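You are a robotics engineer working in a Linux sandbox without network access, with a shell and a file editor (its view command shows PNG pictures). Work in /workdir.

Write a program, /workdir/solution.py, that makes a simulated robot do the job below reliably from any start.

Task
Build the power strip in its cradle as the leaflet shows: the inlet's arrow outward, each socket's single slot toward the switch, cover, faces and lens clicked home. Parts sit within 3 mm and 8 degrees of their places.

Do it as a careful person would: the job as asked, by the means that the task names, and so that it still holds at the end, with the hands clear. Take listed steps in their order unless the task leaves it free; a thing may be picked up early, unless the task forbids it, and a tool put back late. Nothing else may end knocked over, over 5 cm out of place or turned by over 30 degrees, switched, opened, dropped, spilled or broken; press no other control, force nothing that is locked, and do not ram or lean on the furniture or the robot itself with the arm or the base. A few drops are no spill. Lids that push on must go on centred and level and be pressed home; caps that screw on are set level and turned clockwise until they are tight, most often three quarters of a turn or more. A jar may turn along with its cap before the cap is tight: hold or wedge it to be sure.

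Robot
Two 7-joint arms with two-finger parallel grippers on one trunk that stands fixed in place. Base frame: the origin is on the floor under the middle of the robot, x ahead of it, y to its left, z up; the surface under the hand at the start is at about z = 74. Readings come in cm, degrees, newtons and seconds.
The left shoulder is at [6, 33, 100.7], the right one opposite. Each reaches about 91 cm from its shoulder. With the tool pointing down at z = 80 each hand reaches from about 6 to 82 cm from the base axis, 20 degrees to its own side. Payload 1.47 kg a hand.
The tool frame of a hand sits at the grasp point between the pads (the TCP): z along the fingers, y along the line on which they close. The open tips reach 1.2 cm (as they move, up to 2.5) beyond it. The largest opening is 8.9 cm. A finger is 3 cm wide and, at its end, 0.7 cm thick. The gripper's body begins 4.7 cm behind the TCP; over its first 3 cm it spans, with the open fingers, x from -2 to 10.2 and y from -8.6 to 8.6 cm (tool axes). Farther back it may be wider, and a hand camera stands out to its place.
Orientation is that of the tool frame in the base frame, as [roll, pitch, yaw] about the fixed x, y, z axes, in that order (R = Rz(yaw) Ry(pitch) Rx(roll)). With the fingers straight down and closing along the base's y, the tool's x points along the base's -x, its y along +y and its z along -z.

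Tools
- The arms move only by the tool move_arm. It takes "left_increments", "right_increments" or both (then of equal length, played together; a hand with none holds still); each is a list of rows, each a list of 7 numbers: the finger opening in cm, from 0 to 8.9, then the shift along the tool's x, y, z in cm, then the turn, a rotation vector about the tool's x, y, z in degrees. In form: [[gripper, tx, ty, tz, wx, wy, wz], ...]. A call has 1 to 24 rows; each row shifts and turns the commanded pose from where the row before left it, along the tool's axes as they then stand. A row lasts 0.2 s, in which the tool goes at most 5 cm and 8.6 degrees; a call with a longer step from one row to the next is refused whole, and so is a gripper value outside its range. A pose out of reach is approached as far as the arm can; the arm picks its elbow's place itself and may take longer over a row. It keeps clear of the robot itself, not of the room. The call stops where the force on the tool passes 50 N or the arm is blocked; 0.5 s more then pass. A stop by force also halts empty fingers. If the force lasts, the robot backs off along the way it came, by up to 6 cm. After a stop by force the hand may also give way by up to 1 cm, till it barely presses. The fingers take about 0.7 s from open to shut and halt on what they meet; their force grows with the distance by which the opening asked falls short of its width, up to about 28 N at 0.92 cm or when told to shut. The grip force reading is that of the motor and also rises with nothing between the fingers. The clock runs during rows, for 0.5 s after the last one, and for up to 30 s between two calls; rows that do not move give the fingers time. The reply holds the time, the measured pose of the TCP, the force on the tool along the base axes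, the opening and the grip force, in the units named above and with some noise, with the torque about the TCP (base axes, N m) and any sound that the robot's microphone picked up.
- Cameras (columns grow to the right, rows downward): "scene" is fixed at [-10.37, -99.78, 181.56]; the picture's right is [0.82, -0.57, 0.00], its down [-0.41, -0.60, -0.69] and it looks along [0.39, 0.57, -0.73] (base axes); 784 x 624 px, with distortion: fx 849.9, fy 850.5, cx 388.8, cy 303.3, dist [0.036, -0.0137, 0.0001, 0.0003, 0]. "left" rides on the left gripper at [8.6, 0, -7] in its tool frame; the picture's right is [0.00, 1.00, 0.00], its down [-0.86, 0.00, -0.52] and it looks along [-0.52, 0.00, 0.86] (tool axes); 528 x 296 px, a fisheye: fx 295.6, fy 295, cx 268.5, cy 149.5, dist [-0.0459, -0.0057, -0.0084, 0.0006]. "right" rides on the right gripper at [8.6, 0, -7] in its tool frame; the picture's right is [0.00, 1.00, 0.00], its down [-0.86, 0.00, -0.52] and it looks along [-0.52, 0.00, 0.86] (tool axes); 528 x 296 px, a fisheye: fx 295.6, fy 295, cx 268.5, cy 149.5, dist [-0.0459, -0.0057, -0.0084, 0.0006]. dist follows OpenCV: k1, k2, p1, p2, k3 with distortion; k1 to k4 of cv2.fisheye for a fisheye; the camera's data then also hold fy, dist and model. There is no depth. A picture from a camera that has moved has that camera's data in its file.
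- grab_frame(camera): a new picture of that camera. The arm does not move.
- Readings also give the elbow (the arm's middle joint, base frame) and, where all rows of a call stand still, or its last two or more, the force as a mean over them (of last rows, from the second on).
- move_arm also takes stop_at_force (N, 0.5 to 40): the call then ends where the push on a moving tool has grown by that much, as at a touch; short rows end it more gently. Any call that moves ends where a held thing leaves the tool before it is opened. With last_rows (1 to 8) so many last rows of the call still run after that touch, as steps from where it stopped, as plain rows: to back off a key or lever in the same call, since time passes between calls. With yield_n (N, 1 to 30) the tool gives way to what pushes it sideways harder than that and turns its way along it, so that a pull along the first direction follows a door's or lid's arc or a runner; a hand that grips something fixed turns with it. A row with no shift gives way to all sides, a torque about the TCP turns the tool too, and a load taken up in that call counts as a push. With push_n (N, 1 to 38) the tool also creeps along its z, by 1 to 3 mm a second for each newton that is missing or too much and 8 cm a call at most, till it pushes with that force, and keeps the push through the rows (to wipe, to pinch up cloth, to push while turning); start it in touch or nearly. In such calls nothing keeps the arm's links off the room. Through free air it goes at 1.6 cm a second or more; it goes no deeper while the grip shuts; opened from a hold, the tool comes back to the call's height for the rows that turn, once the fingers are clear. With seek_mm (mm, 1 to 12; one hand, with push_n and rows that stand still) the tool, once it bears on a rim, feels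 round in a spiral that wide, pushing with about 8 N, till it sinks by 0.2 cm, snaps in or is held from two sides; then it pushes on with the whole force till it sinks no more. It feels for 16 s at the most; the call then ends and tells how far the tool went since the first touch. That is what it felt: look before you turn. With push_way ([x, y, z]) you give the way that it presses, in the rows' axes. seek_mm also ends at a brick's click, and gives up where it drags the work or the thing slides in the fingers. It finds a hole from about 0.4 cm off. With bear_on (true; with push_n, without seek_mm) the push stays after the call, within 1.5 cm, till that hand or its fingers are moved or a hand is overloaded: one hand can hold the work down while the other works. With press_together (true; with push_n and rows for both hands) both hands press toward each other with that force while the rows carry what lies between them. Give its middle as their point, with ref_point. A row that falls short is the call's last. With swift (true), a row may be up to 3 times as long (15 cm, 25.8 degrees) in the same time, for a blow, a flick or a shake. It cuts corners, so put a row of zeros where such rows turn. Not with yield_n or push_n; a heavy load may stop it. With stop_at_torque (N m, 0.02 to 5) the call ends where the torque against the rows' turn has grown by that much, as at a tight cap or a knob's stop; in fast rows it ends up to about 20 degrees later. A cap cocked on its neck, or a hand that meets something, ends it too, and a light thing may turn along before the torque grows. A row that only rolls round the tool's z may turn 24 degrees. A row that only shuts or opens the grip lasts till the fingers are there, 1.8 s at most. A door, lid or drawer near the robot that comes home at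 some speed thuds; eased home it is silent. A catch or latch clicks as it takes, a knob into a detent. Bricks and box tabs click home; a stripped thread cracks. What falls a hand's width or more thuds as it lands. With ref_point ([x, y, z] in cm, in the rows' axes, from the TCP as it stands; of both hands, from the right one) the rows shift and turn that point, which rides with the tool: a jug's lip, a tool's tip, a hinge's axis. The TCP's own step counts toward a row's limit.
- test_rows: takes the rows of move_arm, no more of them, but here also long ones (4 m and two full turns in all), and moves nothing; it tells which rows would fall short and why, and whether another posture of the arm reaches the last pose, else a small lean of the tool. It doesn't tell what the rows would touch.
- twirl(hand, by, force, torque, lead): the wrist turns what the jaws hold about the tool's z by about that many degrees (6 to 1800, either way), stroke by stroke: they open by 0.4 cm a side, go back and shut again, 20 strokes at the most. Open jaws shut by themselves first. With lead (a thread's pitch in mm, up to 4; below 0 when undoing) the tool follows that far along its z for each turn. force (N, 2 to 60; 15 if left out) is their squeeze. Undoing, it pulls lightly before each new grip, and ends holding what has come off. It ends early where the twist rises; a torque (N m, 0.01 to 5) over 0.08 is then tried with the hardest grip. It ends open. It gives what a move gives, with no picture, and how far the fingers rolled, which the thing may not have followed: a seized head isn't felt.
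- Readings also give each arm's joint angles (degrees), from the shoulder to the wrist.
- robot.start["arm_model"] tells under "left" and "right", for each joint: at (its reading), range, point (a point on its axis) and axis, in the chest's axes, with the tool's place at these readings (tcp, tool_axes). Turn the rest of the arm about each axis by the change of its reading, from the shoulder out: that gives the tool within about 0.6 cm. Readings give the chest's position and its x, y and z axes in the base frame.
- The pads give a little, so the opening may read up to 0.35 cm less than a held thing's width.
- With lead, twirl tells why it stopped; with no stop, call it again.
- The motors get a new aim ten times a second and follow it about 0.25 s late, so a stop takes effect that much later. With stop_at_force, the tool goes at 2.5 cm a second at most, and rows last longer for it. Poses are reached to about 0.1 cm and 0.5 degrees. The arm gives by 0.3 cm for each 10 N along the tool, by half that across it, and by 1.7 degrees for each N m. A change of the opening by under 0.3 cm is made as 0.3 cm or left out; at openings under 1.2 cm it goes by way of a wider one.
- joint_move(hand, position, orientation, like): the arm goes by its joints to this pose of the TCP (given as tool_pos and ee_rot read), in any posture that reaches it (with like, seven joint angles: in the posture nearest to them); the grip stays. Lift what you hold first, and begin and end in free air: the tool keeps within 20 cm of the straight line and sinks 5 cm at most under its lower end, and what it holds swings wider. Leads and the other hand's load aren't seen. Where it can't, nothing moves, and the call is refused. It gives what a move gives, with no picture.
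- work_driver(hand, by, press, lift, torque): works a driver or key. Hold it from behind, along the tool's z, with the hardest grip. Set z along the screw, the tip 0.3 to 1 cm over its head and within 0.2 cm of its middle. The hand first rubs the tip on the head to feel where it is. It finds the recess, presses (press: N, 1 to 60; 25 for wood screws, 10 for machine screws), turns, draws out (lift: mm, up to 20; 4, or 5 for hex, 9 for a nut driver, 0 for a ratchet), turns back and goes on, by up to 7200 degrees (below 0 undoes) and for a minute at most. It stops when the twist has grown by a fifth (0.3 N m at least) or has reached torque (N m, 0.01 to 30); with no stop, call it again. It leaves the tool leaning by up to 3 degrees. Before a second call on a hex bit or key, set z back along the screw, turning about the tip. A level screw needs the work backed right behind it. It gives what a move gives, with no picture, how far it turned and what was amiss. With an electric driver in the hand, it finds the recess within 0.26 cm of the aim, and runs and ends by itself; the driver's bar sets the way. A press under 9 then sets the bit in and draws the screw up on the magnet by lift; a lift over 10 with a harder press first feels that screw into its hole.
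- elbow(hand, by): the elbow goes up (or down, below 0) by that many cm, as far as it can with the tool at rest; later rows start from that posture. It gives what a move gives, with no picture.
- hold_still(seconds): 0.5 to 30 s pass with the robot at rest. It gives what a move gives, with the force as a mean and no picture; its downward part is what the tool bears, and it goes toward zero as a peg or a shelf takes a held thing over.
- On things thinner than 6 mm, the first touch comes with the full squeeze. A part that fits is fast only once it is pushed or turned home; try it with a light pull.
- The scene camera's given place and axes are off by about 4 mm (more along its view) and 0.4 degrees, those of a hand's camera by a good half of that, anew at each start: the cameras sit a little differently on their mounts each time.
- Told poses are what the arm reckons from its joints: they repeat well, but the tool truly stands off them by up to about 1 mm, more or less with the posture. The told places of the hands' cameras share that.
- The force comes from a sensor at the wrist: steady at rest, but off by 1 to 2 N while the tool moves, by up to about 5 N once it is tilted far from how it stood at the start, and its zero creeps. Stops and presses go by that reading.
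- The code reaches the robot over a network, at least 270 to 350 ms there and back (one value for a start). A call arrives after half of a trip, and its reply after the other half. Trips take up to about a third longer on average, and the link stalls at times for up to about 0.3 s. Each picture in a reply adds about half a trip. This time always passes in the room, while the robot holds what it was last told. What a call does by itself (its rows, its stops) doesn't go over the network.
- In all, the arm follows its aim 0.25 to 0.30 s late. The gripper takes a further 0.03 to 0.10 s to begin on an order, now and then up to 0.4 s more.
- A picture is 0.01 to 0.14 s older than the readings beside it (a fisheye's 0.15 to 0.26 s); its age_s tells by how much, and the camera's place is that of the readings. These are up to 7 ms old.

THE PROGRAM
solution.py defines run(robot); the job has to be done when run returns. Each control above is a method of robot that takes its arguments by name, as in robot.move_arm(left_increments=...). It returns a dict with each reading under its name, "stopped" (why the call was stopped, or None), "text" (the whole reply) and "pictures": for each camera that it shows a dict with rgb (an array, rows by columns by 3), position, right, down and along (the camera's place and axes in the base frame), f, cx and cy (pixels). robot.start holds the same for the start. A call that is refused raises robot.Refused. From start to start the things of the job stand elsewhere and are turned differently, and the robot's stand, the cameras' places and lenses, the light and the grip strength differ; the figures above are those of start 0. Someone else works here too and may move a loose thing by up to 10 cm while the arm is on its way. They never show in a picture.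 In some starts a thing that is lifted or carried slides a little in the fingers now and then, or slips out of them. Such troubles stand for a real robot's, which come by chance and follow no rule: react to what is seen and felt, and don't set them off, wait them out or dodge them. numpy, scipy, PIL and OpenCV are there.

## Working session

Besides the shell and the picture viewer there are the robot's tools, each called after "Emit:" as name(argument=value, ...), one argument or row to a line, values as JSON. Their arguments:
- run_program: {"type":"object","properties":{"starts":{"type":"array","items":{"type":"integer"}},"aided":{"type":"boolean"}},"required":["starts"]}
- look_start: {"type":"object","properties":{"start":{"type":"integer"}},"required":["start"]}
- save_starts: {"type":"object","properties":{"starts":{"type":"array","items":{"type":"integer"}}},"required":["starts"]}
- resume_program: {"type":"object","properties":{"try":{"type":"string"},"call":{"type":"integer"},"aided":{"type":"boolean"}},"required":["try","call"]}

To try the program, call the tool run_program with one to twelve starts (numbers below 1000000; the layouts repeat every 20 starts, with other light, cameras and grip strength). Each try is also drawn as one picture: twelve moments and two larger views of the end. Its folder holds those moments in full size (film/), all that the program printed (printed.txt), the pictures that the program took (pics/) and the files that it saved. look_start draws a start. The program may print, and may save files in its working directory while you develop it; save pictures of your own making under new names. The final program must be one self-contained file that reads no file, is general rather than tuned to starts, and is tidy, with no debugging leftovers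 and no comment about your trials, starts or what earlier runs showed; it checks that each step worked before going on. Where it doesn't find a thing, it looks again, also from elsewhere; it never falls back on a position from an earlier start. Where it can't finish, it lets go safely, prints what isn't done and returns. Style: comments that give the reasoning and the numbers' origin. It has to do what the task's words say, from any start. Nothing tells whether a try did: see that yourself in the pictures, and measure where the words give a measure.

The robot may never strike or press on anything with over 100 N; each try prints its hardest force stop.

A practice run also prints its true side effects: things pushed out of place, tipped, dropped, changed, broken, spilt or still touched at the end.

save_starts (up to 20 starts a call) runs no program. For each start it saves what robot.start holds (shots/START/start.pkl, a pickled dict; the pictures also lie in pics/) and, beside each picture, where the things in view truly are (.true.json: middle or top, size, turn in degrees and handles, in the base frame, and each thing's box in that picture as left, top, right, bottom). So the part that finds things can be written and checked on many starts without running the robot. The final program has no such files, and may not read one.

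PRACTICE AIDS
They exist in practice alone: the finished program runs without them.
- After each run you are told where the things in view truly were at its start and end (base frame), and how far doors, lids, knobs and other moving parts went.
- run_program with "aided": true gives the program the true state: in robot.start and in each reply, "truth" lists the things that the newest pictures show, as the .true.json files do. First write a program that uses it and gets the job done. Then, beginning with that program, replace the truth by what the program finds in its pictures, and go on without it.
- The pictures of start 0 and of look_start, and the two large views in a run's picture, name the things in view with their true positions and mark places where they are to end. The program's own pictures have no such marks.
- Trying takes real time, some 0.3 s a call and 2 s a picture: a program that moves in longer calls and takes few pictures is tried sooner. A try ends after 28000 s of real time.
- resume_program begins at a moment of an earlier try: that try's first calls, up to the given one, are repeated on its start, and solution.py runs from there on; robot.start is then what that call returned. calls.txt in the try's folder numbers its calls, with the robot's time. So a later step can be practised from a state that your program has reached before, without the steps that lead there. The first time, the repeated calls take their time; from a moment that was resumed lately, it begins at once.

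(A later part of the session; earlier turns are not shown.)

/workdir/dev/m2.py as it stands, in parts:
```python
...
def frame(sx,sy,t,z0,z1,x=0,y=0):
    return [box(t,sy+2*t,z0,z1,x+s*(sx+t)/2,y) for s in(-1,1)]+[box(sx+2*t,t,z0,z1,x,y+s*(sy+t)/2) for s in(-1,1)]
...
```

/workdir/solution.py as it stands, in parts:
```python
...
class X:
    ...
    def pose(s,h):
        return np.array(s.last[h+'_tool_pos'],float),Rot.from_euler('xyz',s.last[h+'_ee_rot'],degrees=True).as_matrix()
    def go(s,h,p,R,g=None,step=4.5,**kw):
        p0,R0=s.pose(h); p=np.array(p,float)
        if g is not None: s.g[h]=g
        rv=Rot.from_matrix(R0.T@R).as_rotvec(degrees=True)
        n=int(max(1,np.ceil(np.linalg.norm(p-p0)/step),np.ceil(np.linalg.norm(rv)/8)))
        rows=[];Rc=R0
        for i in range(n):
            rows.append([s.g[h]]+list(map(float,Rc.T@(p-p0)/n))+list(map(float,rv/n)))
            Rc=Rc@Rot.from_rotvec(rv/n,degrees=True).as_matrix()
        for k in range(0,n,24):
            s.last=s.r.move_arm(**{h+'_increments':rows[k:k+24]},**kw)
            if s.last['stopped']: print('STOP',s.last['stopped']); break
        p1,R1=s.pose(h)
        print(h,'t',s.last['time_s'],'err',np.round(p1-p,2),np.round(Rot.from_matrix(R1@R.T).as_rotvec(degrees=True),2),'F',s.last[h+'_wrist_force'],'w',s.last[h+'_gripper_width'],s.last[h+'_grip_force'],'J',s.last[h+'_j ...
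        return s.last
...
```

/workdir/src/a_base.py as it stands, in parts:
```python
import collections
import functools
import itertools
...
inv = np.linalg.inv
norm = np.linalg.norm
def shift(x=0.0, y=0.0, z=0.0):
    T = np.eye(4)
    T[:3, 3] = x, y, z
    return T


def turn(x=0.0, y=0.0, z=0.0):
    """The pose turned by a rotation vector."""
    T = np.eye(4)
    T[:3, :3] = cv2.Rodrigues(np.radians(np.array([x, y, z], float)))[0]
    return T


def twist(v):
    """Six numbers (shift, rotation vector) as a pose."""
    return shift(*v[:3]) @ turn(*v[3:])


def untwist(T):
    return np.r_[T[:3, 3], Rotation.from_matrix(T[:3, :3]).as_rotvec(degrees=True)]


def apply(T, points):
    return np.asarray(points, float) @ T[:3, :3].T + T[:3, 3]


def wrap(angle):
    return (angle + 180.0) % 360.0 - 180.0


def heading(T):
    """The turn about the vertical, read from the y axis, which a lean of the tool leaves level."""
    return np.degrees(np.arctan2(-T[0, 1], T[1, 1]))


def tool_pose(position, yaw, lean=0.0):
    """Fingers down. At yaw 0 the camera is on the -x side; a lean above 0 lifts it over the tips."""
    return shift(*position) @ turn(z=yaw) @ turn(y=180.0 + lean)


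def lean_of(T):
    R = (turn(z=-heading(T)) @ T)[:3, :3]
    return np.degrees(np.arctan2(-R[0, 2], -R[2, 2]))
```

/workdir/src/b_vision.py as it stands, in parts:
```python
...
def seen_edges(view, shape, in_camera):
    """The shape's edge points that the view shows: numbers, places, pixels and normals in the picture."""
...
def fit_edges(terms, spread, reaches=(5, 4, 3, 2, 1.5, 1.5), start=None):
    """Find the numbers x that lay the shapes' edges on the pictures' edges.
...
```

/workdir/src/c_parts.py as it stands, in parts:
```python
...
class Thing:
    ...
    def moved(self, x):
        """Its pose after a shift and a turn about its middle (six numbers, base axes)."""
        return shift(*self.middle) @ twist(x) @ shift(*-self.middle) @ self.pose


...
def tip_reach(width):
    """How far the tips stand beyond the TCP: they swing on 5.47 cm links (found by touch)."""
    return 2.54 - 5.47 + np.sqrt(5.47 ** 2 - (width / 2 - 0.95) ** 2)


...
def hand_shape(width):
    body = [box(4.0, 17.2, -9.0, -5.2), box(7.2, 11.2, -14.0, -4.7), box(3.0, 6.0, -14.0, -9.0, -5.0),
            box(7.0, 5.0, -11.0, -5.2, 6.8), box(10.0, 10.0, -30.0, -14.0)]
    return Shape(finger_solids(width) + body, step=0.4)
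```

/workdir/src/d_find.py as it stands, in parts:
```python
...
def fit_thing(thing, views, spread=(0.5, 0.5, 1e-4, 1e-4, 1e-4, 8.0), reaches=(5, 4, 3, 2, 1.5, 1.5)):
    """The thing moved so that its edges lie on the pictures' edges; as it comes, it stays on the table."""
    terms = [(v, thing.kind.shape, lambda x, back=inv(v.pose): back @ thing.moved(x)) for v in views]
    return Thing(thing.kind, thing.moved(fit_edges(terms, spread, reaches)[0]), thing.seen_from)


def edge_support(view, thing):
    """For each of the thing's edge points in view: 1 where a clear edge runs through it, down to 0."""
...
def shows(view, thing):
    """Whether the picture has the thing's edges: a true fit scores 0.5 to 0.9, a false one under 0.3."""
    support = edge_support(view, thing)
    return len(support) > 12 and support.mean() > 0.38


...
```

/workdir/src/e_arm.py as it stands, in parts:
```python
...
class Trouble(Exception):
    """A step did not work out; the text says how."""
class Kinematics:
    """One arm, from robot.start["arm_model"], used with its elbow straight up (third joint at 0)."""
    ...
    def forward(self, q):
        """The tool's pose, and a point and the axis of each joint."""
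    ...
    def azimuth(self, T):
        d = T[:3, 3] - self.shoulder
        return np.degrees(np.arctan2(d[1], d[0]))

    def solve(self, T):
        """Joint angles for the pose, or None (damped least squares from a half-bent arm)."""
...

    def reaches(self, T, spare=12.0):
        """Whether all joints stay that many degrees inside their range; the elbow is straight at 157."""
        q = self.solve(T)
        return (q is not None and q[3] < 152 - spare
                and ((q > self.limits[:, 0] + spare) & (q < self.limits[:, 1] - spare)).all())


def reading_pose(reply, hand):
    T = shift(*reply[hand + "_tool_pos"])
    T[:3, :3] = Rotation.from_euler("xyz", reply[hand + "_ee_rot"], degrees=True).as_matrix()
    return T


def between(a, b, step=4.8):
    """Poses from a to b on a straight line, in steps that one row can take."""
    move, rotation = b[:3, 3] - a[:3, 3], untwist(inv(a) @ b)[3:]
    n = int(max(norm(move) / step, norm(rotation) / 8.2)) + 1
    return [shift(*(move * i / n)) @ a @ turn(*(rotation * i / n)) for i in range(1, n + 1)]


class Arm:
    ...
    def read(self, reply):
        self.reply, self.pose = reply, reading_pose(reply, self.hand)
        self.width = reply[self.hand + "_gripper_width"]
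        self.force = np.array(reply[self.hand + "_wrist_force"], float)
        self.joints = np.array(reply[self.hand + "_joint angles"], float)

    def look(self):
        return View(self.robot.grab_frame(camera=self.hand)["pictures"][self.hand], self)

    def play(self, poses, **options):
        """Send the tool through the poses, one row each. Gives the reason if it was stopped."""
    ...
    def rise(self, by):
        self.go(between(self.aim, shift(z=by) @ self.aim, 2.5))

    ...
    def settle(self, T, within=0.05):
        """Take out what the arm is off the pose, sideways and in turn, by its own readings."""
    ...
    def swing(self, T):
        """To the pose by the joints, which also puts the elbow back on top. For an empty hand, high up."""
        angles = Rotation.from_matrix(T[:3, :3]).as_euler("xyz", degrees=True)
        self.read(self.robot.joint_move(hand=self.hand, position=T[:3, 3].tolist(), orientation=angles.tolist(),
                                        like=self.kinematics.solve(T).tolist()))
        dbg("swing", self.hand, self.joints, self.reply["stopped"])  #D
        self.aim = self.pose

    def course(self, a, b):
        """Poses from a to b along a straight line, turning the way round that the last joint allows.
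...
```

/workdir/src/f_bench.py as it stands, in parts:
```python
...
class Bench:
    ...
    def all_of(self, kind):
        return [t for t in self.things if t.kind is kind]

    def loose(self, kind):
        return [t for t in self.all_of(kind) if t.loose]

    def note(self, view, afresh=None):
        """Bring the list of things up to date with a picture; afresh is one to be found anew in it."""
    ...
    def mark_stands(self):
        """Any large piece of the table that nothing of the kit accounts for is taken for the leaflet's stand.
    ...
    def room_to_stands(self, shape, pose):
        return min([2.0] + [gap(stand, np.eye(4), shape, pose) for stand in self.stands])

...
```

```bash
cd /workdir; cat > src/g_job.py <<'E'


# --------------------------------------------------------------------------------------------------
# The job
# --------------------------------------------------------------------------------------------------

# The leaflet's steps: what goes where, in the shell's frame.
STEPS = ([(SHELL, shift())]
         + [(RAIL, shift(RAIL_X, s * RAIL_Y, FLOOR)) for s in SIDES]
         + [(INLET, shift(INLET_X, 0, FLOOR)), (SWITCH, shift(SWITCH_X, 0, FLOOR)), (RESISTOR, shift(LAMP_X, 0, 1.0))]
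         + [(BLOCK, shift(x, 0, FLOOR)) for x in SOCKETS]
         + [(SHUTTER, shift(x, 0, FLOOR + 1.7)) for x in SOCKETS]
         + [(COVER, shift(0, 0, RIM))]
         + [(FACE, shift(x, 0, RIM + 3.04 - 0.72)) for x in SOCKETS]
         + [(LENS, shift(LAMP_X, 0, RIM + 3.04 - 0.64))])
CLICKS = (COVER, FACE, LENS)
CLEAR = 7.0  # travelling height of the lowest point; the switch in the strip stands 5.5 cm high

Plan = collections.namedtuple("Plan", "arm thing grasp width opening goal final")


def grasp_pose(kind, grip, flip, lean):
    """The tool's pose in the part's frame, with the part in the middle of the piece of pad that reaches it."""
    angle, width, height, along = grip
    side, tilt = (1 if lean >= 0 else -1), np.radians(max(abs(lean), 0.01))
    half = min(kind.shape.high[2] - height, 2.5) / 2
    middle = (min(half / np.tan(tilt), 3 / np.cos(tilt) - half * np.tan(tilt)) - half * np.tan(tilt)) / 2
    return (shift(along) @ turn(z=angle + flip) @ shift(side * middle, 0, height) @ turn(y=180 + lean)
            @ shift(1.5 * side, 0, -tip_reach(width)))


class Job:
    def __init__(self, robot):
        self.robot = robot
        self.arms = [Arm(robot, "right"), Arm(robot, "left")]
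        self.bench = Bench()
        self.working = None  # the arm that is over the table; the other one waits at its side
        self.strip = None  # the shell's frame: where it is to go, then where it is

    # ---- Moving about -----------------------------------------------------------------------------

    def bodies(self, arm, T):
        """The hand and what it holds, as (shape, pose), with the tool at T."""
        load = [(arm.load[0].kind.shape, T @ arm.load[1])] if arm.load else []
        return [(hand_shape(round(arm.width, 1)), T)] + load

    def raised(self, arm, T, height=CLEAR):
        lowest = min(apply(pose, shape.points)[:, 2].min() for shape, pose in self.bodies(arm, T))
        return shift(z=max(0.0, self.bench.level + height - lowest)) @ T

    def travel(self, arm, T):
        """Straight up, then across to over T, drawing in toward the shoulder where the leaflet is in the way."""
        self.use(arm)
        start, end = self.raised(arm, arm.aim), self.raised(arm, T)
        if start[2, 3] > arm.aim[2, 3] + 0.2:
            arm.rise(start[2, 3] - arm.aim[2, 3])

        def drawn_in(pose, by):
            way = (arm.kinematics.shoulder - pose[:3, 3]) * (1, 1, 0)
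            return shift(*(way * min(by / norm(way), max(0.0, 1 - 30 / norm(way))))) @ pose

        for first, last in sorted(itertools.product((0, 8, 16, 30), repeat=2), key=sum):
            stops = [arm.aim] + [drawn_in(start, first)] * (first > 0) + [drawn_in(end, last)] * (last > 0) + [end]
            path = sum((arm.course(a, b) for a, b in zip(stops, stops[1:])), [])
            need = min(1.5, *(self.bench.room_to_stands(*b) - 0.1 for P in (start, end) for b in self.bodies(arm, P)))
            if (all(self.bench.room_to_stands(*b) > need for P in path for b in self.bodies(arm, P))
                    and all(arm.kinematics.reaches(P, 3.0) for P in path[1::2])):
                return arm.go(path)
        raise Trouble("no free way for the hand")

    def waiting_pose(self, arm):
        spot = arm.kinematics.shoulder + (27, 17 * arm.side, 0)
        return tool_pose((spot[0], spot[1], self.bench.level + 32), arm.kinematics.azimuth(shift(*spot)) + 180)

    def use(self, arm):
        """One arm at a time works over the table. Elbows drift over many moves and are set right here."""
        if self.working not in (None, arm):
            self.park()
        self.working = arm

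    def park(self):
        arm = self.working
        self.travel(arm, self.waiting_pose(arm))
        if abs(arm.joints[2]) > 10:
            arm.swing(self.waiting_pose(arm))
        self.working = None

    def lower(self, arm, T, force=6.0):
        """Down to T slowly enough to stop at a touch. Gives how far above T it ended."""
        stopped = arm.play(between(arm.aim, T, 0.5), stop_at_force=force)
        return arm.pose[2, 3] - T[2, 3] if stopped else 0.0

    def look_from(self, arm, T):
        self.travel(arm, T)
        if arm.aim[2, 3] > T[2, 3] + 0.2 and self.lower(arm, T):
            raise Trouble("the hand met something on its way down to look")
        return arm.look()

    def viewpoint(self, arm, point, distance, yaw, lean):
        """The tool's pose that has the point in the middle of the picture, or None if it cannot be there."""
        T = tool_pose((0, 0, 0), yaw, lean)
        T = shift(*(point - apply(T @ arm.mount, (0, 0, distance)))) @ T
        free = self.bench.room(hand_shape(OPEN), T) > 1.5
        return T if free and arm.kinematics.reaches(T) and arm.kinematics.reaches(self.raised(arm, T)) else None

    # ---- Taking stock -----------------------------------------------------------------------------

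    def survey(self):
        """Pictures straight down from 48 cm, where the fingertips pass over anything up to 35 cm high."""
        views = []
        for arm in self.arms:
            arm.rise(max(0.0, self.bench.level + 38 - arm.pose[2, 3]))
        for arm in sorted(self.arms, key=lambda a: -a.side * a.pose[1, 3]):
            arm.swing(shift(z=6) @ self.waiting_pose(arm))
        for arm in self.arms[::-1]:
            arm.grip(OPEN)
            for x, y in ((40, 27), (67, 27)) if arm.side > 0 else ((40, -42), (67, -42), (67, -10), (42, -10)):
                T = self.viewpoint(arm, np.array([x, y, self.bench.level]), 48, 180, 31)
                views.append(self.look_from(arm, T))
                self.bench.note(views[-1])
        self.bench.mark_stands()
        return views

    def touch_level(self, arm, cradle):
        """The table's height, from a touch of the shut fingertips on the cradle's plate."""
        yaw = heading(cradle.pose) + 90
        T = tool_pose(apply(cradle.pose, (-6, 0, PLATE + tip_reach(0))), yaw + 180 * (wrap(yaw) ** 2 < 90 ** 2))
        self.travel(arm, T)
        arm.grip(0)
        self.lower(arm, shift(z=1.0) @ T)
        if not arm.play(between(arm.aim, shift(z=-1.0) @ T, 0.1), stop_at_force=3.0):
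            raise Trouble("the cradle's plate was not felt")
        level = arm.pose[2, 3] - tip_reach(0) - PLATE
        dbg("level", arm.hand, level, arm.force)  #D
        arm.rise(CLEAR)
        arm.grip(OPEN)
        return level

    def calibrate(self, arm, cradle, views):
        """Find how the camera truly sits on the hand, from the cradle seen from several sides and heights."""
        views = [v for v in views if v.arm is arm]
        for end, rounds in ((-14, (90, 180, 270)), (14, (240, 120))):
            point = apply(cradle.pose, (end, 0, PLATE))
            for around in rounds:
                T = self.viewpoint(arm, point, 15.5, arm.kinematics.azimuth(shift(*point)) + around, 0)
                if T is not None:
                    views.append(self.look_from(arm, T))
        terms = [(v, CRADLE.shape, lambda x, told=v.told: inv(told @ twist(x[:6]))
                  @ cradle.moved([x[6], x[7], 0, 0, 0, x[8]])) for v in views]
        x, error, counts = fit_edges(terms, [0.3] * 6 + [0.5, 0.5, 1.0], (12, 10, 8, 6, 4, 3, 2, 1.5, 1.5))
        dbg("calibrated", arm.hand, x, error * 100, counts.tolist())  #D
        arm.lens = x[:6]
        cradle.pose = cradle.moved([x[6], x[7], 0, 0, 0, x[8]])
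        dbg("cradle", cradle.pose[:3, 3], heading(cradle.pose))  #D
        for v in views: dbg_view("cal", v, [cradle])  #D

    def take_stock(self):
        views = self.survey()
        if not self.bench.all_of(CRADLE):
            raise Trouble("the cradle was not found")
        cradle = self.bench.all_of(CRADLE)[0]
        right, left = self.arms
        change = self.touch_level(right, cradle) - self.bench.level
        self.bench.level += change
        for thing in self.bench.things:
            thing.pose = shift(z=change) @ thing.pose
        self.touch_level(left, cradle)  #D
        for arm in (left, right):
            self.calibrate(arm, cradle, views)
        self.strip = cradle.pose @ shift(z=PLATE)
        dbg_things(self.bench.things)  #D

    # ---- Choosing a grasp -------------------------------------------------------------------------

    def pick_room(self, arm, thing, grasp, width):
        """(cost, opening) for taking the thing that way, or None."""
        T = thing.pose @ grasp
        if not (arm.kinematics.reaches(T) and arm.kinematics.reaches(shift(z=CLEAR) @ T)):
            return None
        for spare, cost in ((1.8, 0.0), (0.9, 1.0)):
            room = self.bench.room(hand_shape(round(width + spare, 1)), T, [thing])
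            if room > 0.1:
                return cost + 4 * max(0.0, 0.6 - room), width + spare
        return None

    def can_put(self, arm, thing, grasp, width, goal):
        T = goal @ grasp
        return (arm.kinematics.reaches(T) and arm.kinematics.reaches(shift(z=CLEAR) @ T)
                and self.bench.room(hand_shape(round(width + 0.6, 1)), T, [thing]) > 0.03)

    def direct_plan(self, thing, target):
        """The best way to carry the thing straight to its place, as (cost, plan), or None."""
        kind, best = thing.kind, None
        options = [(0.2 * abs(lean) + 0.3 * n * (kind is not LENS) + 0.5 * (arm is not self.working), arm, grip, flip, lean)
                   for arm in self.arms for n, grip in enumerate(kind.grips) for flip in (0, 180)
                   for lean in (0, 8, -8, 16, -16)]
        for cost, arm, grip, flip, lean in sorted(options, key=lambda o: o[0]):
            if best and best[0] <= cost:
                break
            grasp = grasp_pose(kind, grip, flip, lean)
            pick = self.pick_room(arm, thing, grasp, grip[1])
            if pick and (not best or cost + pick[0] < best[0]):
                goals = [target @ turn(z=360 * i / kind.turns) for i in range(kind.turns)]
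                goals.sort(key=lambda g: -self.bench.room(hand_shape(round(grip[1] + 0.6, 1)), g @ grasp, [thing]).round(1))
                goal = next((g for g in goals if self.can_put(arm, thing, grasp, grip[1], g)), None)
                if goal is not None:
                    best = cost + pick[0], Plan(arm, thing, grasp, grip[1], pick[1], goal, True)
        return best

    def relay_plan(self, thing, target):
        """A way to set the thing down on the table where a hand can take it on to its place, or None."""
        kind, bench = thing.kind, self.bench
        picks = []
        for lean in (0, 10, -10, 20, -20, 30, 40):
            for arm, (angle, width, height, along), flip in itertools.product(self.arms, kind.grips, (0, 180)):
                low = min(height, max(0.25, kind.shape.high[2] - 2.0))
                grasp = grasp_pose(kind, (angle, width, low, along), flip, lean)
                pick = self.pick_room(arm, thing, grasp, width)
                if pick:
                    picks.append((0.1 * abs(lean) + pick[0], arm, grasp, width, pick[1]))
            if len(picks) > 3:
                break
        bare = cv2.distanceTransform(cv2.morphologyEx(bench.bare.astype(np.uint8), cv2.MORPH_CLOSE, np.ones((3, 3))),
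                                     cv2.DIST_L2, 3)[::4, ::4] * bench.CELL
        spots = bench.SPOTS[::4, ::4][bare > 4.0]
        wish = np.array([45.0, target[1, 3] + 8])
        for spot in spots[np.argsort(norm(spots - wish, axis=1))][:400]:
            for angle in (0, 90, 180, 270):
                goal = shift(spot[0], spot[1], bench.level) @ turn(z=heading(target) + angle)
                if bench.room(kind.shape, goal, [thing]) < 2.0:
                    continue
                for _, arm, grasp, width, opening in sorted(picks, key=lambda p: p[0])[:6]:
                    if self.can_put(arm, thing, grasp, width, goal):
                        was, thing.pose = thing.pose, goal
                        onward = self.direct_plan(thing, target)
                        thing.pose = was
                        if onward and onward[0] < 1.5:
                            return Plan(arm, thing, grasp, width, opening, goal, False)
                        break
        return None

    def plan(self, kind, target):
        things = self.bench.loose(kind)
        if not things:
            raise Trouble(f"no {kind.name} was found")
        direct = [p for p in (self.direct_plan(t, target) for t in things) if p]
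        if direct:
            return min(direct, key=lambda p: p[0])[1]
        for thing in things:
            plan = self.relay_plan(thing, target)
            if plan:
                return plan
        raise Trouble(f"no hand can get at the {kind.name}")

    # ---- Picking and placing ----------------------------------------------------------------------

    def look_closely(self, plan):
        """From over the thing. Gives it as now seen, or None if it is no longer there."""
        arm, old = plan.arm, plan.thing
        self.use(arm)
        arm.opening = plan.opening
        view = self.look_from(arm, self.raised(arm, old.pose @ plan.grasp, CLEAR + 5 * (old.kind.length > 9)))
        self.bench.note(view, old)
        thing = min(self.bench.loose(old.kind), key=lambda t: norm(t.middle - old.middle), default=None)
        if thing is None or norm(thing.middle - old.middle) > 2.5:
            return None
        thing.pose = fit_thing(thing, [view], reaches=(9, 7, 5, 3, 2, 1.5, 1.5)).pose
        dbg_view("close", view, [thing])  #D
        dbg("close", thing.kind.name, thing.middle, heading(thing.pose), edge_support(view, thing).mean())  #D
        if not shows(view, thing):
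            self.bench.things.remove(thing)
            return None
        if thing.kind.turns > 1:  # of the ways round that look alike, the one it was planned with
            period = 360 / thing.kind.turns
            thing.pose = thing.pose @ turn(z=period * round(wrap(heading(old.pose) - heading(thing.pose)) / period))
        return thing

    def pick(self, plan):
        arm, thing = plan.arm, plan.thing
        T = thing.pose @ plan.grasp
        self.travel(arm, T)
        if self.lower(arm, T) > 0.15:
            raise Trouble(f"the fingers met something beside the {thing.kind.name}")
        arm.settle(T, 0.1)
        view = arm.look()
        seen = fit_thing(thing, [view], (0.15, 0.15, 1e-4, 1e-4, 1e-4, 2.0))
        dbg_view("bottom", view, [seen])  #D
        dbg("bottom", seen.middle - thing.middle, heading(seen.pose) - heading(thing.pose), edge_support(view, seen).mean())  #D
        if not shows(view, seen):
            raise Trouble(f"the {thing.kind.name} is not between the fingers")
        arm.grip(plan.width - 1.2)
        if not -0.45 < arm.width - plan.width < 0.2:
            raise Trouble(f"the fingers shut to {arm.width:.1f} cm on the {thing.kind.name}")
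        # The pads square the part up and centre it; along them it stays where it stood.
        x = untwist(inv(plan.grasp) @ inv(thing.pose) @ arm.pose)
        arm.load = thing, twist([-x[0], 0, -x[2], 0, -x[4], 0]) @ inv(plan.grasp)
        self.bench.things.remove(thing)
        dbg("held", arm.width, x)  #D

    def sight(self, arm, goal):
        """One picture shows both the part in the fingers and the strip under it, so most errors cancel.

        Gives the tool's pose that brings the part to its goal.
        """
        thing, held = arm.load
        view, below = arm.look(), None
        middle = shift(*apply(held, thing.kind.middle))
        below = copy.copy(view)
        below.screens = view.screens + [(thing.kind.shape, view.tool @ held)]

        def in_hand(x):
            return middle @ twist(x[:6]) @ inv(middle) @ held

        def offset(x):
            return shift(*view.tool[:3, 3]) @ twist([x[6], x[7], 0, 0, 0, x[8]]) @ shift(*-view.tool[:3, 3])

        back = inv(view.pose)
        terms = [(view, thing.kind.shape, lambda x: back @ view.tool @ in_hand(x))]
        fixed = [t for t in self.bench.things if not t.loose]
        for t in fixed:
            under = copy.copy(below)
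            under.screens = below.screens + [(u.kind.shape, u.pose) for u in fixed if u is not t]
            terms.append((under, t.kind.shape, lambda x, t=t: back @ offset(x) @ t.pose))
        x, error, counts = fit_edges(terms, [0.15, 0.08, 0.05, 0.3, 1.5, 0.3, 0.05, 0.05, 0.1], (6, 5, 4, 3, 2, 1.5, 1.5))
        dbg("sight", x, error * 100, counts.tolist())  #D
        dbg_terms("sight", view, terms, x)  #D
        arm.load = thing, in_hand(x)
        return offset(x) @ goal @ inv(in_hand(x))

    def let_go(self, arm, pose):
        thing = arm.load[0]
        arm.grip(arm.width + 0.7)
        arm.load, thing.pose = None, pose
        self.bench.things.append(thing)

    def put(self, plan):
        arm, thing = plan.arm, plan.thing
        T = plan.goal @ inv(arm.load[1])
        self.travel(arm, T)
        if self.lower(arm, shift(z=2.0 + (thing.kind is COVER)) @ T):
            raise Trouble(f"the {thing.kind.name} met something over its place")
        T = self.sight(arm, plan.goal)
        arm.settle(shift(z=arm.aim[2, 3] - T[2, 3]) @ T)
        arm.play(between(arm.aim, shift(z=-0.25) @ T, 0.15), stop_at_force=5.0)
        dbg("seat", thing.kind.name, (arm.pose - T)[:3, 3], untwist(arm.pose @ inv(T))[3:], arm.force, arm.reply["text"][-200:])  #D
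        self.let_go(arm, plan.goal)
        arm.rise(4.0)
        arm.grip(OPEN)
        view = arm.look()
        seen = fit_thing(thing, [view], (0.3, 0.3, 1e-4, 1.0, 1.0, 3.0))
        dbg("after", untwist(inv(thing.pose) @ seen.pose), edge_support(view, seen).mean())  #D
        dbg_view("after", view, [seen])  #D
        if plan.final:
            thing.loose = False
        if thing.kind is SHELL and plan.final:
            thing.pose = self.strip = fit_thing(thing, [view], (0.05, 0.05, 1e-4, 1e-4, 1e-4, 0.1)).pose

    def fit_part(self, kind, place):
        for _ in range(8):
            plan = self.plan(kind, self.strip @ place)
            dbg("PLAN", kind.name, plan.arm.hand, plan.thing.middle, "yaw", heading(plan.thing.pose @ plan.grasp), "lean", lean_of(plan.grasp), plan.width, plan.opening, plan.goal[:3, 3], plan.final)  #D
            was = plan.thing.pose
            thing = self.look_closely(plan)
            if thing is None:
                continue
            plan = plan._replace(thing=thing)
            if abs(wrap(heading(thing.pose) - heading(was))) > 12 or not self.pick_room(plan.arm, thing, plan.grasp, plan.width):
                continue
            self.pick(plan)
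            self.put(plan)
            if plan.final:
                return
        raise Trouble(f"the {kind.name} could not be fitted")

    def build(self):
        self.take_stock()
        for kind, place in STEPS[:DEV_STEPS]:
            self.fit_part(kind, place)
        self.park()


def run(robot):
    try:
        Job(robot).build()
    except Trouble as trouble:
        print("Not done:", trouble)
E
cat > dev/hook.py <<'E'


import pickle, time, traceback
np.set_printoptions(precision=2, suppress=True, linewidth=220)
DEV = dict(n=0, t0=time.time(), calls=0, robot=None, log=[])
def dbg(*a):
    print('[%d]' % DEV['calls'], *[round(float(x), 2) if isinstance(x, (float, np.floating)) else x for x in a], flush=True)
def dbg_move(arm, rows, options):
    off = np.r_[(arm.pose - arm.aim)[:3, 3], untwist(arm.pose @ inv(arm.aim))[3:]]
    extra = {k: v for k, v in arm.reply.items() if not k.startswith(('left', 'right', 'chest')) and k not in ('text', 'time_s', 'stopped', 'pictures')}
    print('    .%d' % DEV['calls'], arm.hand[0], len(rows), options or '', arm.pose[:3, 3], 'off', off, 'F', arm.force, 'w', arm.width, 'J', arm.joints[[2, 3, 6]].round(), arm.reply['stopped'] or '', extra or '', flush=True)
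def _draw(view, sets, tag, labels=()):
    k = 2
    im = cv2.resize((255 * (view.rgb / 255.) ** .7).astype(np.uint8), None, fx=k, fy=k, interpolation=cv2.INTER_CUBIC)
    for n, uv in enumerate(sets):
        for u in uv: cv2.circle(im, tuple(int(round(a * 16)) for a in (u + .5) * k - .5), 7, (255, 0, 255) if n == 0 or labels else (0, 255, 0), -1, cv2.LINE_AA, 4)
        if labels and len(uv): cv2.putText(im, labels[n], tuple(int(a) for a in uv.min(0) * k), 0, .45, (255, 255, 0), 1)
    cv2.imwrite('v%03d_%s.jpg' % (DEV['calls'], tag), im[..., ::-1], [cv2.IMWRITE_JPEG_QUALITY, 88])
def _keep(tag, view, things, **more):
    d = {k: v for k, v in view.data.items() if k != 'rgb'}
    d['png'] = cv2.imencode('.png', view.rgb)[1]
    rec = dict(tag=tag, call=DEV['calls'], pic=d, hand=view.arm.hand, lens=view.arm.lens.copy(), mount=view.arm.mount, width=view.arm.width,
               things=[(t.kind.name, t.pose.copy(), t.loose, t.seen_from) for t in things], **more)
    with open('log.pkl', 'ab') as f: pickle.dump(rec, f)
def dbg_view(tag, view, things):
    _draw(view, [seen_edges(view, t.kind.shape, inv(view.pose) @ t.pose)[2] for t in things], tag, [t.kind.name.split()[-1][:5] for t in things])
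    _keep(tag, view, things)
def dbg_terms(tag, view, terms, x):
    _draw(view, [seen_edges(v, s, p(x))[2] for v, s, p in terms], tag)
    job = DEV['job']
    _keep(tag, view, job.bench.things, load=view.arm.load and (view.arm.load[0].kind.name, view.arm.load[1]))
def dbg_things(things):
    for t in things: dbg('  thing', t.kind.name, t.middle, heading(t.pose), t.seen_from, t.loose)
class _Robot:
    def __init__(s, r): s._r = r; s.start = r.start; s.Refused = r.Refused
    def __getattr__(s, n):
        f = getattr(s._r, n)
        def g(**k):
            DEV['calls'] += 1
            return f(**k)
        return g
_run = run
_init = Job.__init__
def _init2(self, robot):
    DEV['job'] = self; _init(self, robot)
Job.__init__ = _init2
def run(robot):
    try: _run(_Robot(robot))
    except Exception: print(traceback.format_exc())
    print('real time', round(time.time() - DEV['t0']), 'cpu', round(time.process_time()))
E
sed -i 's/^import functools/import copy\nimport functools/' src/a_base.py
cat > mk.sh <<'E'
#!/bin/bash
# dev build: mk.sh [extra python line]; final build: mk.sh final
cd /workdir
if [ "$1" = final ]; then cat src/*.py | grep -v '  #D$' > solution.py
else (cat src/*.py dev/hook.py; echo "DEV_STEPS=99"; echo "$1") > solution.py; fi
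python3 -m py_compile solution.py && wc -l solution.py
E
chmod +x mk.sh; ./mk.sh DEV_STEPS=6
```

```text
1331 solution.py
```

Emit:
run_program(
  starts=[0],
)

```text
start 0: the program ran to its end; ended at 12 s after 5 calls; force stops 0; side effects: none; picture: runs/007_start0/film.png
truly, at the start (base frame, cm): lower shell middle [40.3, -25.5, 74.9], turned -87.0 degrees; contact rail middle [58.4, -50.0, 75.2], turned -7.0 degrees; contact rail middle [57.9, -53.8, 75.2], turned -7.0 degrees; mains inlet middle [61.4, 33.9, 75.5], turned 78.0 degrees; rocker switch middle [52.7, 10.0, 76.2], turned -101.0 degrees; sleeved resistor middle [67.9, 30.0, 74.5], turned 147.0 degrees; contact block middle [42.5, 17.1, 75.0], turned 23.0 degrees; safety shutter middle [48.5, 39.6, 74.6], turned -105.0 degrees; contact block middle [45.3, -4.8, 75.0], turned 168.0 degrees; safety shutter middle [67.7, 25.3, 74.6], turned 52.0 degrees; contact block middle [75.3, -11.7, 75.0], turned 23.0 degrees; safety shutter middle [43.1, 24.2, 74.6], turned 93.0 degrees; contact block middle [41.3, 8.3, 75.0], turned -60.0 degrees; safety shutter middle [66.9, 20.4, 74.6], turned -70.0 degrees; strip cover middle [67.7, -8.0, 75.5], turned -91.0 degrees; socket face middle [74.0, -33.1, 74.7], turned -24.0 degrees
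truly, at the end (base frame, cm): lower shell middle [40.3, -25.5, 74.9], turned -87.0 degrees; contact rail middle [58.4, -50.0, 75.2], turned -7.0 degrees; contact rail middle [57.9, -53.8, 75.2], turned -7.0 degrees; mains inlet middle [61.4, 33.9, 75.5], turned 78.0 degrees; rocker switch middle [52.7, 10.0, 76.2], turned -101.0 degrees; sleeved resistor middle [67.9, 30.0, 74.5], turned 147.0 degrees; contact block middle [42.5, 17.1, 75.0], turned 23.0 degrees; safety shutter middle [48.5, 39.6, 74.6], turned -105.0 degrees; contact block middle [45.3, -4.8, 75.0], turned 168.0 degrees; safety shutter middle [67.7, 25.3, 74.6], turned 52.0 degrees; contact block middle [75.3, -11.7, 75.0], turned 23.0 degrees; safety shutter middle [43.1, 24.2, 74.6], turned 93.0 degrees; contact block middle [41.3, 8.3, 75.0], turned -60.0 degrees; safety shutter middle [66.9, 20.4, 74.6], turned -70.0 degrees; strip cover middle [67.7, -8.0, 75.5], turned -91.0 degrees; socket face middle [74.0, -33.1, 74.7], turned -24.0 degrees
    .1 r 3  [ 43.6  -33.72 112.03] off [-0.05 -0.01  0.03 -0.   -0.1  -0.  ] F [-0.1  0.1  0. ] w 8.88 J [ 47. 110. 156.]  
    .2 l 4  [ 45.28   9.64 111.98] off [-0.03  0.02 -0.02  0.    0.    0.  ] F [ 0.1 -0.1 -0.2] w 8.88 J [   3.   96. -149.]  
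[3] swing right [-33.6 -29.5   0.9 119.1   0.6  90.5  -0.4] None
[4] swing left [-32.5 -29.7   0.2 119.3   0.2  90.3  -0.2] None
    .5 l 1  [ 33.01  49.99 112.01] off [ 0.03 -0.01 -0.01 -0.   -0.   -0.2 ] F [0.1 0.  0. ] w 8.88 J [  0. 119.  -0.]  
Traceback (most recent call last):
  File "solution.py", line 1327, in run
    try: _run(_Robot(robot))
         ~~~~^^^^^^^^^^^^^^^
  File "solution.py", line 1277, in run
    Job(robot).build()
    ~~~~~~~~~~~~~~~~^^
  File "solution.py", line 1269, in build
    self.take_stock()
    ~~~~~~~~~~~~~~~^^
  File "solution.py", line 1051, in take_stock
    views = self.survey()
  File "solution.py", line 1012, in survey
    views.append(self.look_from(arm, T))
                 ~~~~~~~~~~~~~~^^^^^^^^
  File "solution.py", line 987, in look_from
    self.travel(arm, T)
    ~~~~~~~~~~~^^^^^^^^
  File "solution.py", line 947, in travel
    start, end = self.raised(arm, arm.aim), self.raised(arm, T)
                                            ~~~~~~~~~~~^^^^^^^^
  File "solution.py", line 941, in raised
    lowest = min(apply(pose, shape.points)[:, 2].min() for shape, pose in self.bodies(arm, T))
  File "solution.py", line 941, in <genexpr>
    lowest = min(apply(pose, shape.points)[:, 2].min() for shape, pose in self.bodies(arm, T))
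                 ~~~~~^^^^^^^^^^^^^^^^^^^^
  File "solution.py", line 42, in apply
    return np.asarray(points, float) @ T[:3, :3].T + T[:3, 3]
                                       ~^^^^^^^^
TypeError: 'NoneType' object is not subscriptable

real time 9 cpu 1
```

```bash
cd /workdir; cat > dev/k1.py <<'E'
exec(open('/workdir/dev/lib.py').read())
st=pickle.load(open('/workdir/shots/0/start.pkl','rb')); K=Kinematics(st,'right')
for j in (-3,0,5,10,15,20,25,30,40,60,120,150,170,181):
    T,P,A=K.forward(np.array([0,0,0,j,0,0,0.])); print(j,round(norm(P[4]-P[0]),2),end=' | ')
print()
for r in (10,15,20,25,30,50,60,66,68,69,70,71,72,73):
    print(r,[K.solve(tool_pose((6+r,-33,z),180,0)) for z in (77,86)])
for r in (60,70,75,80,82,84,86): print(r,[K.solve(tool_pose((6+r,-33,77),180,l)) for l in (20,30,40)])
for r in (25,30,35,45,60,65): print(r,K.solve(tool_pose((6+r,-33,112),180,31)),K.solve(tool_pose((6+r,-33,112),180,0)))
E
python3 dev/k1.py
```

```text
-3 63.25 | 0 63.6 | 5 64.1 | 10 64.48 | 15 64.73 | 20 64.86 | 25 64.87 | 30 64.76 | 40 64.17 | 60 61.54 | 120 43.14 | 150 29.29 | 170 19.08 | 181 13.4 | 
10 [None, array([   0.08, -110.1 ,    0.  , -172.63,    0.  ,  102.75,    0.1 ])]
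15 [array([   0.05,  -58.35,    0.  , -166.37,   -0.  ,   44.73,    0.07]), array([   0.06,  -78.66,    0.  , -177.08,    0.  ,   75.75,    0.07])]
20 [array([   0.04,  -29.67,    0.  , -177.1 ,   -0.01,   26.78,    0.06]), array([  0.04, -54.63,   0.  , 176.07,  -0.  ,  58.56,   0.05])]
25 [array([  0.03, -15.76,   0.  , 173.16,  -0.01,  22.61,   0.05]), array([  0.03, -37.32,   0.  , 168.09,  -0.  ,  49.23,   0.05])]
30 [array([  0.03,  -5.95,   0.  , 163.52,  -0.01,  22.43,   0.04]), array([  0.03, -24.12,   0.  , 159.44,  -0.  ,  44.68,   0.04])]
50 [array([  0.02,  23.63,   0.  , 121.69,  -0.  ,  34.68,   0.03]), array([  0.02,  13.32,   0.  , 118.98,  -0.  ,  47.7 ,   0.03])]
60 [array([ 0.01, 39.07,  0.  , 95.4 , -0.  , 45.54,  0.02]), array([ 0.01, 30.94,  0.  , 92.58,  0.  , 56.49,  0.02])]
66 [array([ 0.01, 50.7 ,  0.  , 74.7 ,  0.  , 54.61,  0.02]), array([ 0.01, 43.91,  0.  , 71.15,  0.  , 64.94,  0.02])]
68 [array([ 0.01, 55.57,  0.  , 65.89,  0.  , 58.54,  0.02]), array([ 0.01, 49.41,  0.  , 61.7 ,  0.  , 68.9 ,  0.02])]
69 [array([ 0.01, 58.36,  0.  , 60.81,  0.  , 60.83,  0.02]), array([ 0.01, 52.64,  0.  , 56.05,  0.  , 71.31,  0.02])]
70 [array([ 0.01, 61.7 ,  0.  , 54.71,  0.  , 63.6 ,  0.02]), array([ 0.01, 56.4 ,  0.  , 49.41,  0.  , 74.19,  0.02])]
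71 [array([ 0.01, 65.67,  0.  , 47.43,  0.  , 66.9 ,  0.02]), array([ 0.01, 61.73,  0.  , 39.84,  0.  , 78.43,  0.02])]
72 [array([ 0.01, 71.23,  0.  , 37.22,  0.  , 71.55,  0.02]), None]
73 [None, None]
60 [array([  0.01,  31.89,   0.  , 116.71,  -0.04,  11.4 ,   0.05]), array([  0.03,  32.19,   0.  , 123.76,   0.08,  -5.95,  -0.05]), array([  0.03,  35.11,   0.  , 128.35,   0.06, -23.46,  -0.03])]
70 [array([ 0.01, 47.  ,  0.  , 88.96, -0.02, 24.04,  0.03]), array([ 0.01, 45.36,  0.  , 98.26, -0.06,  6.38,  0.07]), array([  0.03,  46.37,   0.  , 104.38,   0.12, -10.75,  -0.09])]
75 [array([ 0.01, 57.21,  0.  , 70.04, -0.01, 32.75,  0.03]), array([ 0.01, 53.69,  0.  , 82.31, -0.03, 14.01,  0.05]), array([-0.  , 53.53,  0.  , 89.87, -0.12, -3.39,  0.12])]
80 [array([ 0.01, 75.72,  0.  , 35.64, -0.  , 48.64,  0.02]), array([ 0.01, 64.96,  0.  , 60.88, -0.02, 24.16,  0.03]), array([ 0.01, 62.71,  0.  , 71.73, -0.07,  5.56,  0.08])]
82 [None, array([ 0.01, 71.97,  0.  , 47.68, -0.01, 30.36,  0.03]), array([ 0.01, 67.52,  0.  , 62.39, -0.04, 10.09,  0.06])]
84 [None, None, array([ 0.01, 73.88,  0.  , 50.21, -0.03, 15.92,  0.04])]
86 [None, None, None]
25 [  0.06 -71.9    0.   150.35  -0.04  70.56   0.08] [  0.04 -42.67   0.   127.4    0.    95.28   0.05]
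30 [  0.05 -60.71   0.   147.54  -0.03  62.17   0.06] [  0.03 -33.18   0.   121.78   0.    91.4    0.04]
35 [  0.04 -49.55   0.   143.22  -0.02  55.33   0.05] [  0.03 -23.74   0.   114.91   0.    88.83   0.04]
45 [  0.02 -28.42   0.   130.72  -0.02  46.71   0.04] [ 0.02 -4.62  0.   96.95  0.   87.67  0.03]
60 [  0.02   0.84   0.   103.02  -0.01  45.15   0.03] [  0.01  32.8    0.    46.11   0.   101.09   0.02]
65 [ 0.02 10.87  0.   90.65 -0.01 47.49  0.03] None
```

```bash
cd /workdir; python3 - <<'E'
s=open('/workdir/src/e_arm.py').read()
a=s.index("    def reaches("); b=s.index("def reading_pose")
s=s[:a]+'''    def reaches(self, T, spare=1.0):
        """Whether all joints stay inside their range, with degrees to spare for a drifted elbow.

        The elbow is straight at 23 degrees, and the wrist would flip round where its bend passes 0.
        """
        if abs(wrap(heading(T) - self.azimuth(T))) < 14 * spare:
            return False
        q, margins = self.solve(T), spare * np.array([10, 5, 0, 4, 10, 5, 17])
        return (q is not None and q[3] > 28 + 12 * spare and q[5] > 4 + 6 * spare
                and ((q > self.limits[:, 0] + margins) & (q < self.limits[:, 1] - margins)).all())


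'''+s[b:]
open('/workdir/src/e_arm.py','w').write(s)
s=open('/workdir/src/g_job.py').read()
s=s.replace("reaches(P, 3.0)","reaches(P, 0.3)")
open('/workdir/src/g_job.py','w').write(s)
E
./mk.sh DEV_STEPS=6
```

```text
1336 solution.py
```

Emit:
run_program(
  starts=[0],
)

```text
start 0: the program ran to its end; ended at 149 s after 72 calls; force stops 0; side effects: none; picture: runs/008_start0/film.png
truly, at the start (base frame, cm): lower shell middle [40.3, -25.5, 74.9], turned -87.0 degrees; contact rail middle [58.4, -50.0, 75.2], turned -7.0 degrees; contact rail middle [57.9, -53.8, 75.2], turned -7.0 degrees; mains inlet middle [61.4, 33.9, 75.5], turned 78.0 degrees; rocker switch middle [52.7, 10.0, 76.2], turned -101.0 degrees; sleeved resistor middle [67.9, 30.0, 74.5], turned 147.0 degrees; contact block middle [42.5, 17.1, 75.0], turned 23.0 degrees; safety shutter middle [48.5, 39.6, 74.6], turned -105.0 degrees; contact block middle [45.3, -4.8, 75.0], turned 168.0 degrees; safety shutter middle [67.7, 25.3, 74.6], turned 52.0 degrees; contact block middle [75.3, -11.7, 75.0], turned 23.0 degrees; safety shutter middle [43.1, 24.2, 74.6], turned 93.0 degrees; contact block middle [41.3, 8.3, 75.0], turned -60.0 degrees; safety shutter middle [66.9, 20.4, 74.6], turned -70.0 degrees; strip cover middle [67.7, -8.0, 75.5], turned -91.0 degrees; socket face middle [74.0, -33.1, 74.7], turned -24.0 degrees
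truly, at the end (base frame, cm): lower shell middle [40.3, -25.5, 74.9], turned -87.0 degrees; contact rail middle [58.4, -50.0, 75.2], turned -7.0 degrees; contact rail middle [57.9, -53.8, 75.2], turned -7.0 degrees; mains inlet middle [61.4, 33.9, 75.5], turned 78.0 degrees; rocker switch middle [52.7, 10.0, 76.2], turned -101.0 degrees; sleeved resistor middle [67.9, 30.0, 74.5], turned 147.0 degrees; contact block middle [42.5, 17.1, 75.0], turned 23.0 degrees; contact block middle [45.3, -4.8, 75.0], turned 168.0 degrees; safety shutter middle [67.7, 25.3, 74.6], turned 52.0 degrees; contact block middle [75.3, -11.7, 75.0], turned 23.0 degrees; contact block middle [41.3, 8.3, 75.0], turned -60.0 degrees; safety shutter middle [66.9, 20.4, 74.6], turned -70.0 degrees; strip cover middle [67.7, -8.0, 75.5], turned -91.0 degrees; socket face middle [74.0, -33.1, 74.7], turned -24.0 degrees; socket face middle [55.1, -37.9, 74.7], turned 1.0 degrees; socket face middle [48.1, -66.3, 74.7], turned 133.0 degrees
 1.09 1.48 1.3  0.25 0.32 0.92] [[842, 678], [782, 710], [680, 605], [807, 634], [315, 266], [592, 463], [359, 321], [295, 263], [402, 338]]
[64] cradle [ 56.81 -13.45  74.  ] -90.07
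[64]   thing cradle [ 56.81 -13.45  74.73] -90.07 64.32 False
[64]   thing contact block [45.87 -4.66 75.04] -10.89 56.85 True
[64]   thing contact block [41.87  8.44 75.04] 120.27 50.48 True
[64]   thing contact block [43.05 17.29 75.04] 22.96 48.01 True
[64]   thing inlet [61.81 34.01 75.5 ] 79.65 51.78 True
[64]   thing switch [53.23 10.13 76.2 ] 78.24 50.49 True
[64]   thing shutter [48.95 39.76 74.6 ] 80.38 49.8 True
[64]   thing cover [68.24 -7.81 75.52] -90.94 58.03 True
[64]   thing contact block [ 75.83 -11.56  75.04] 22.14 61.24 True
[64]   thing shutter [68.25 25.36 74.6 ] 53.33 47.37 True
[64]   thing shutter [67.48 20.5  74.6 ] 113.36 47.76 True
[64]   thing resistor [68.41 30.08 74.5 ] 145.88 47.55 True
[64]   thing shell [ 40.83 -25.12  74.85] -87.35 50.06 True
[64]   thing rail rest [ 58.64 -51.59  74.54] 172.97 51.31 True
[64]   thing rail [ 58.78 -49.79  75.25] 172.98 51.31 True
[64]   thing rail [ 58.33 -53.68  75.25] 172.13 51.31 True
[64]   thing socket face [ 48.43 -66.13  74.74] 130.7 53.58 True
[64]   thing socket face [ 55.65 -37.57  74.74] 0.55 49.85 True
[64]   thing socket face [ 44.19 -57.17  74.74] -1.78 49.73 True
[64]   thing socket face [ 74.47 -32.69  74.74] -24.21 48.68 True
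[64]   thing lens [ 66.29 -35.81  74.72] 40.0 47.66 True
[64] PLAN shell right [ 40.83 -25.12  74.85] yaw -87.35 lean -0.0 5.6 7.4 [ 56.81 -13.45  74.75] True
    .65 r 1  [ 56.52 -26.75  82.11] off [-0.04 -0.05 -0.17 -0.12  0.16 -0.07] F [-0.2  0.1  0.1] w 7.4 J [ 32. 118.  72.]  
    .66 r 19  [ 40.77 -25.11  87.13] off [-0.06  0.01 -0.15 -0.3  -0.01 -0.05] F [-0.2  0.   0.2] w 7.4 J [ 41. 148. -92.]  
[67] close shell [ 40.54 -25.26  74.85] -87.84 0.5
    .68 r 2  [ 40.56 -25.29  82.73] off [ 0.02 -0.03 -0.07 -0.3   0.09  0.34] F [-0.1  0.   0. ] w 7.4 J [ 43. 151. -88.]  
    .69 r 13 {'stop_at_force': 6.0} [ 40.5  -25.36  76.3 ] off [-0.04 -0.1  -0.12 -0.31  0.19 -0.16] F [ 0.  -0.1  0.2] w 7.4 J [ 42. 153. -72.]  
    .70 r 1  [ 40.55 -25.24  76.41] off [ 0.01  0.02 -0.01  0.1  -0.1   0.34] F [-0.2  0.1 -0.3] w 7.4 J [ 43. 153. -73.]  
    .71 r 1  [ 40.53 -25.27  76.4 ] off [-0.01 -0.01 -0.02  0.1  -0.1  -0.16] F [-0.1 -0.1  0. ] w 7.4 J [ 43. 153. -73.]  
[72] bottom [ 0.04  0.01 -0.  ] 0.78 0.34
Not done: the shell is not between the fingers
real time 126 cpu 10
```

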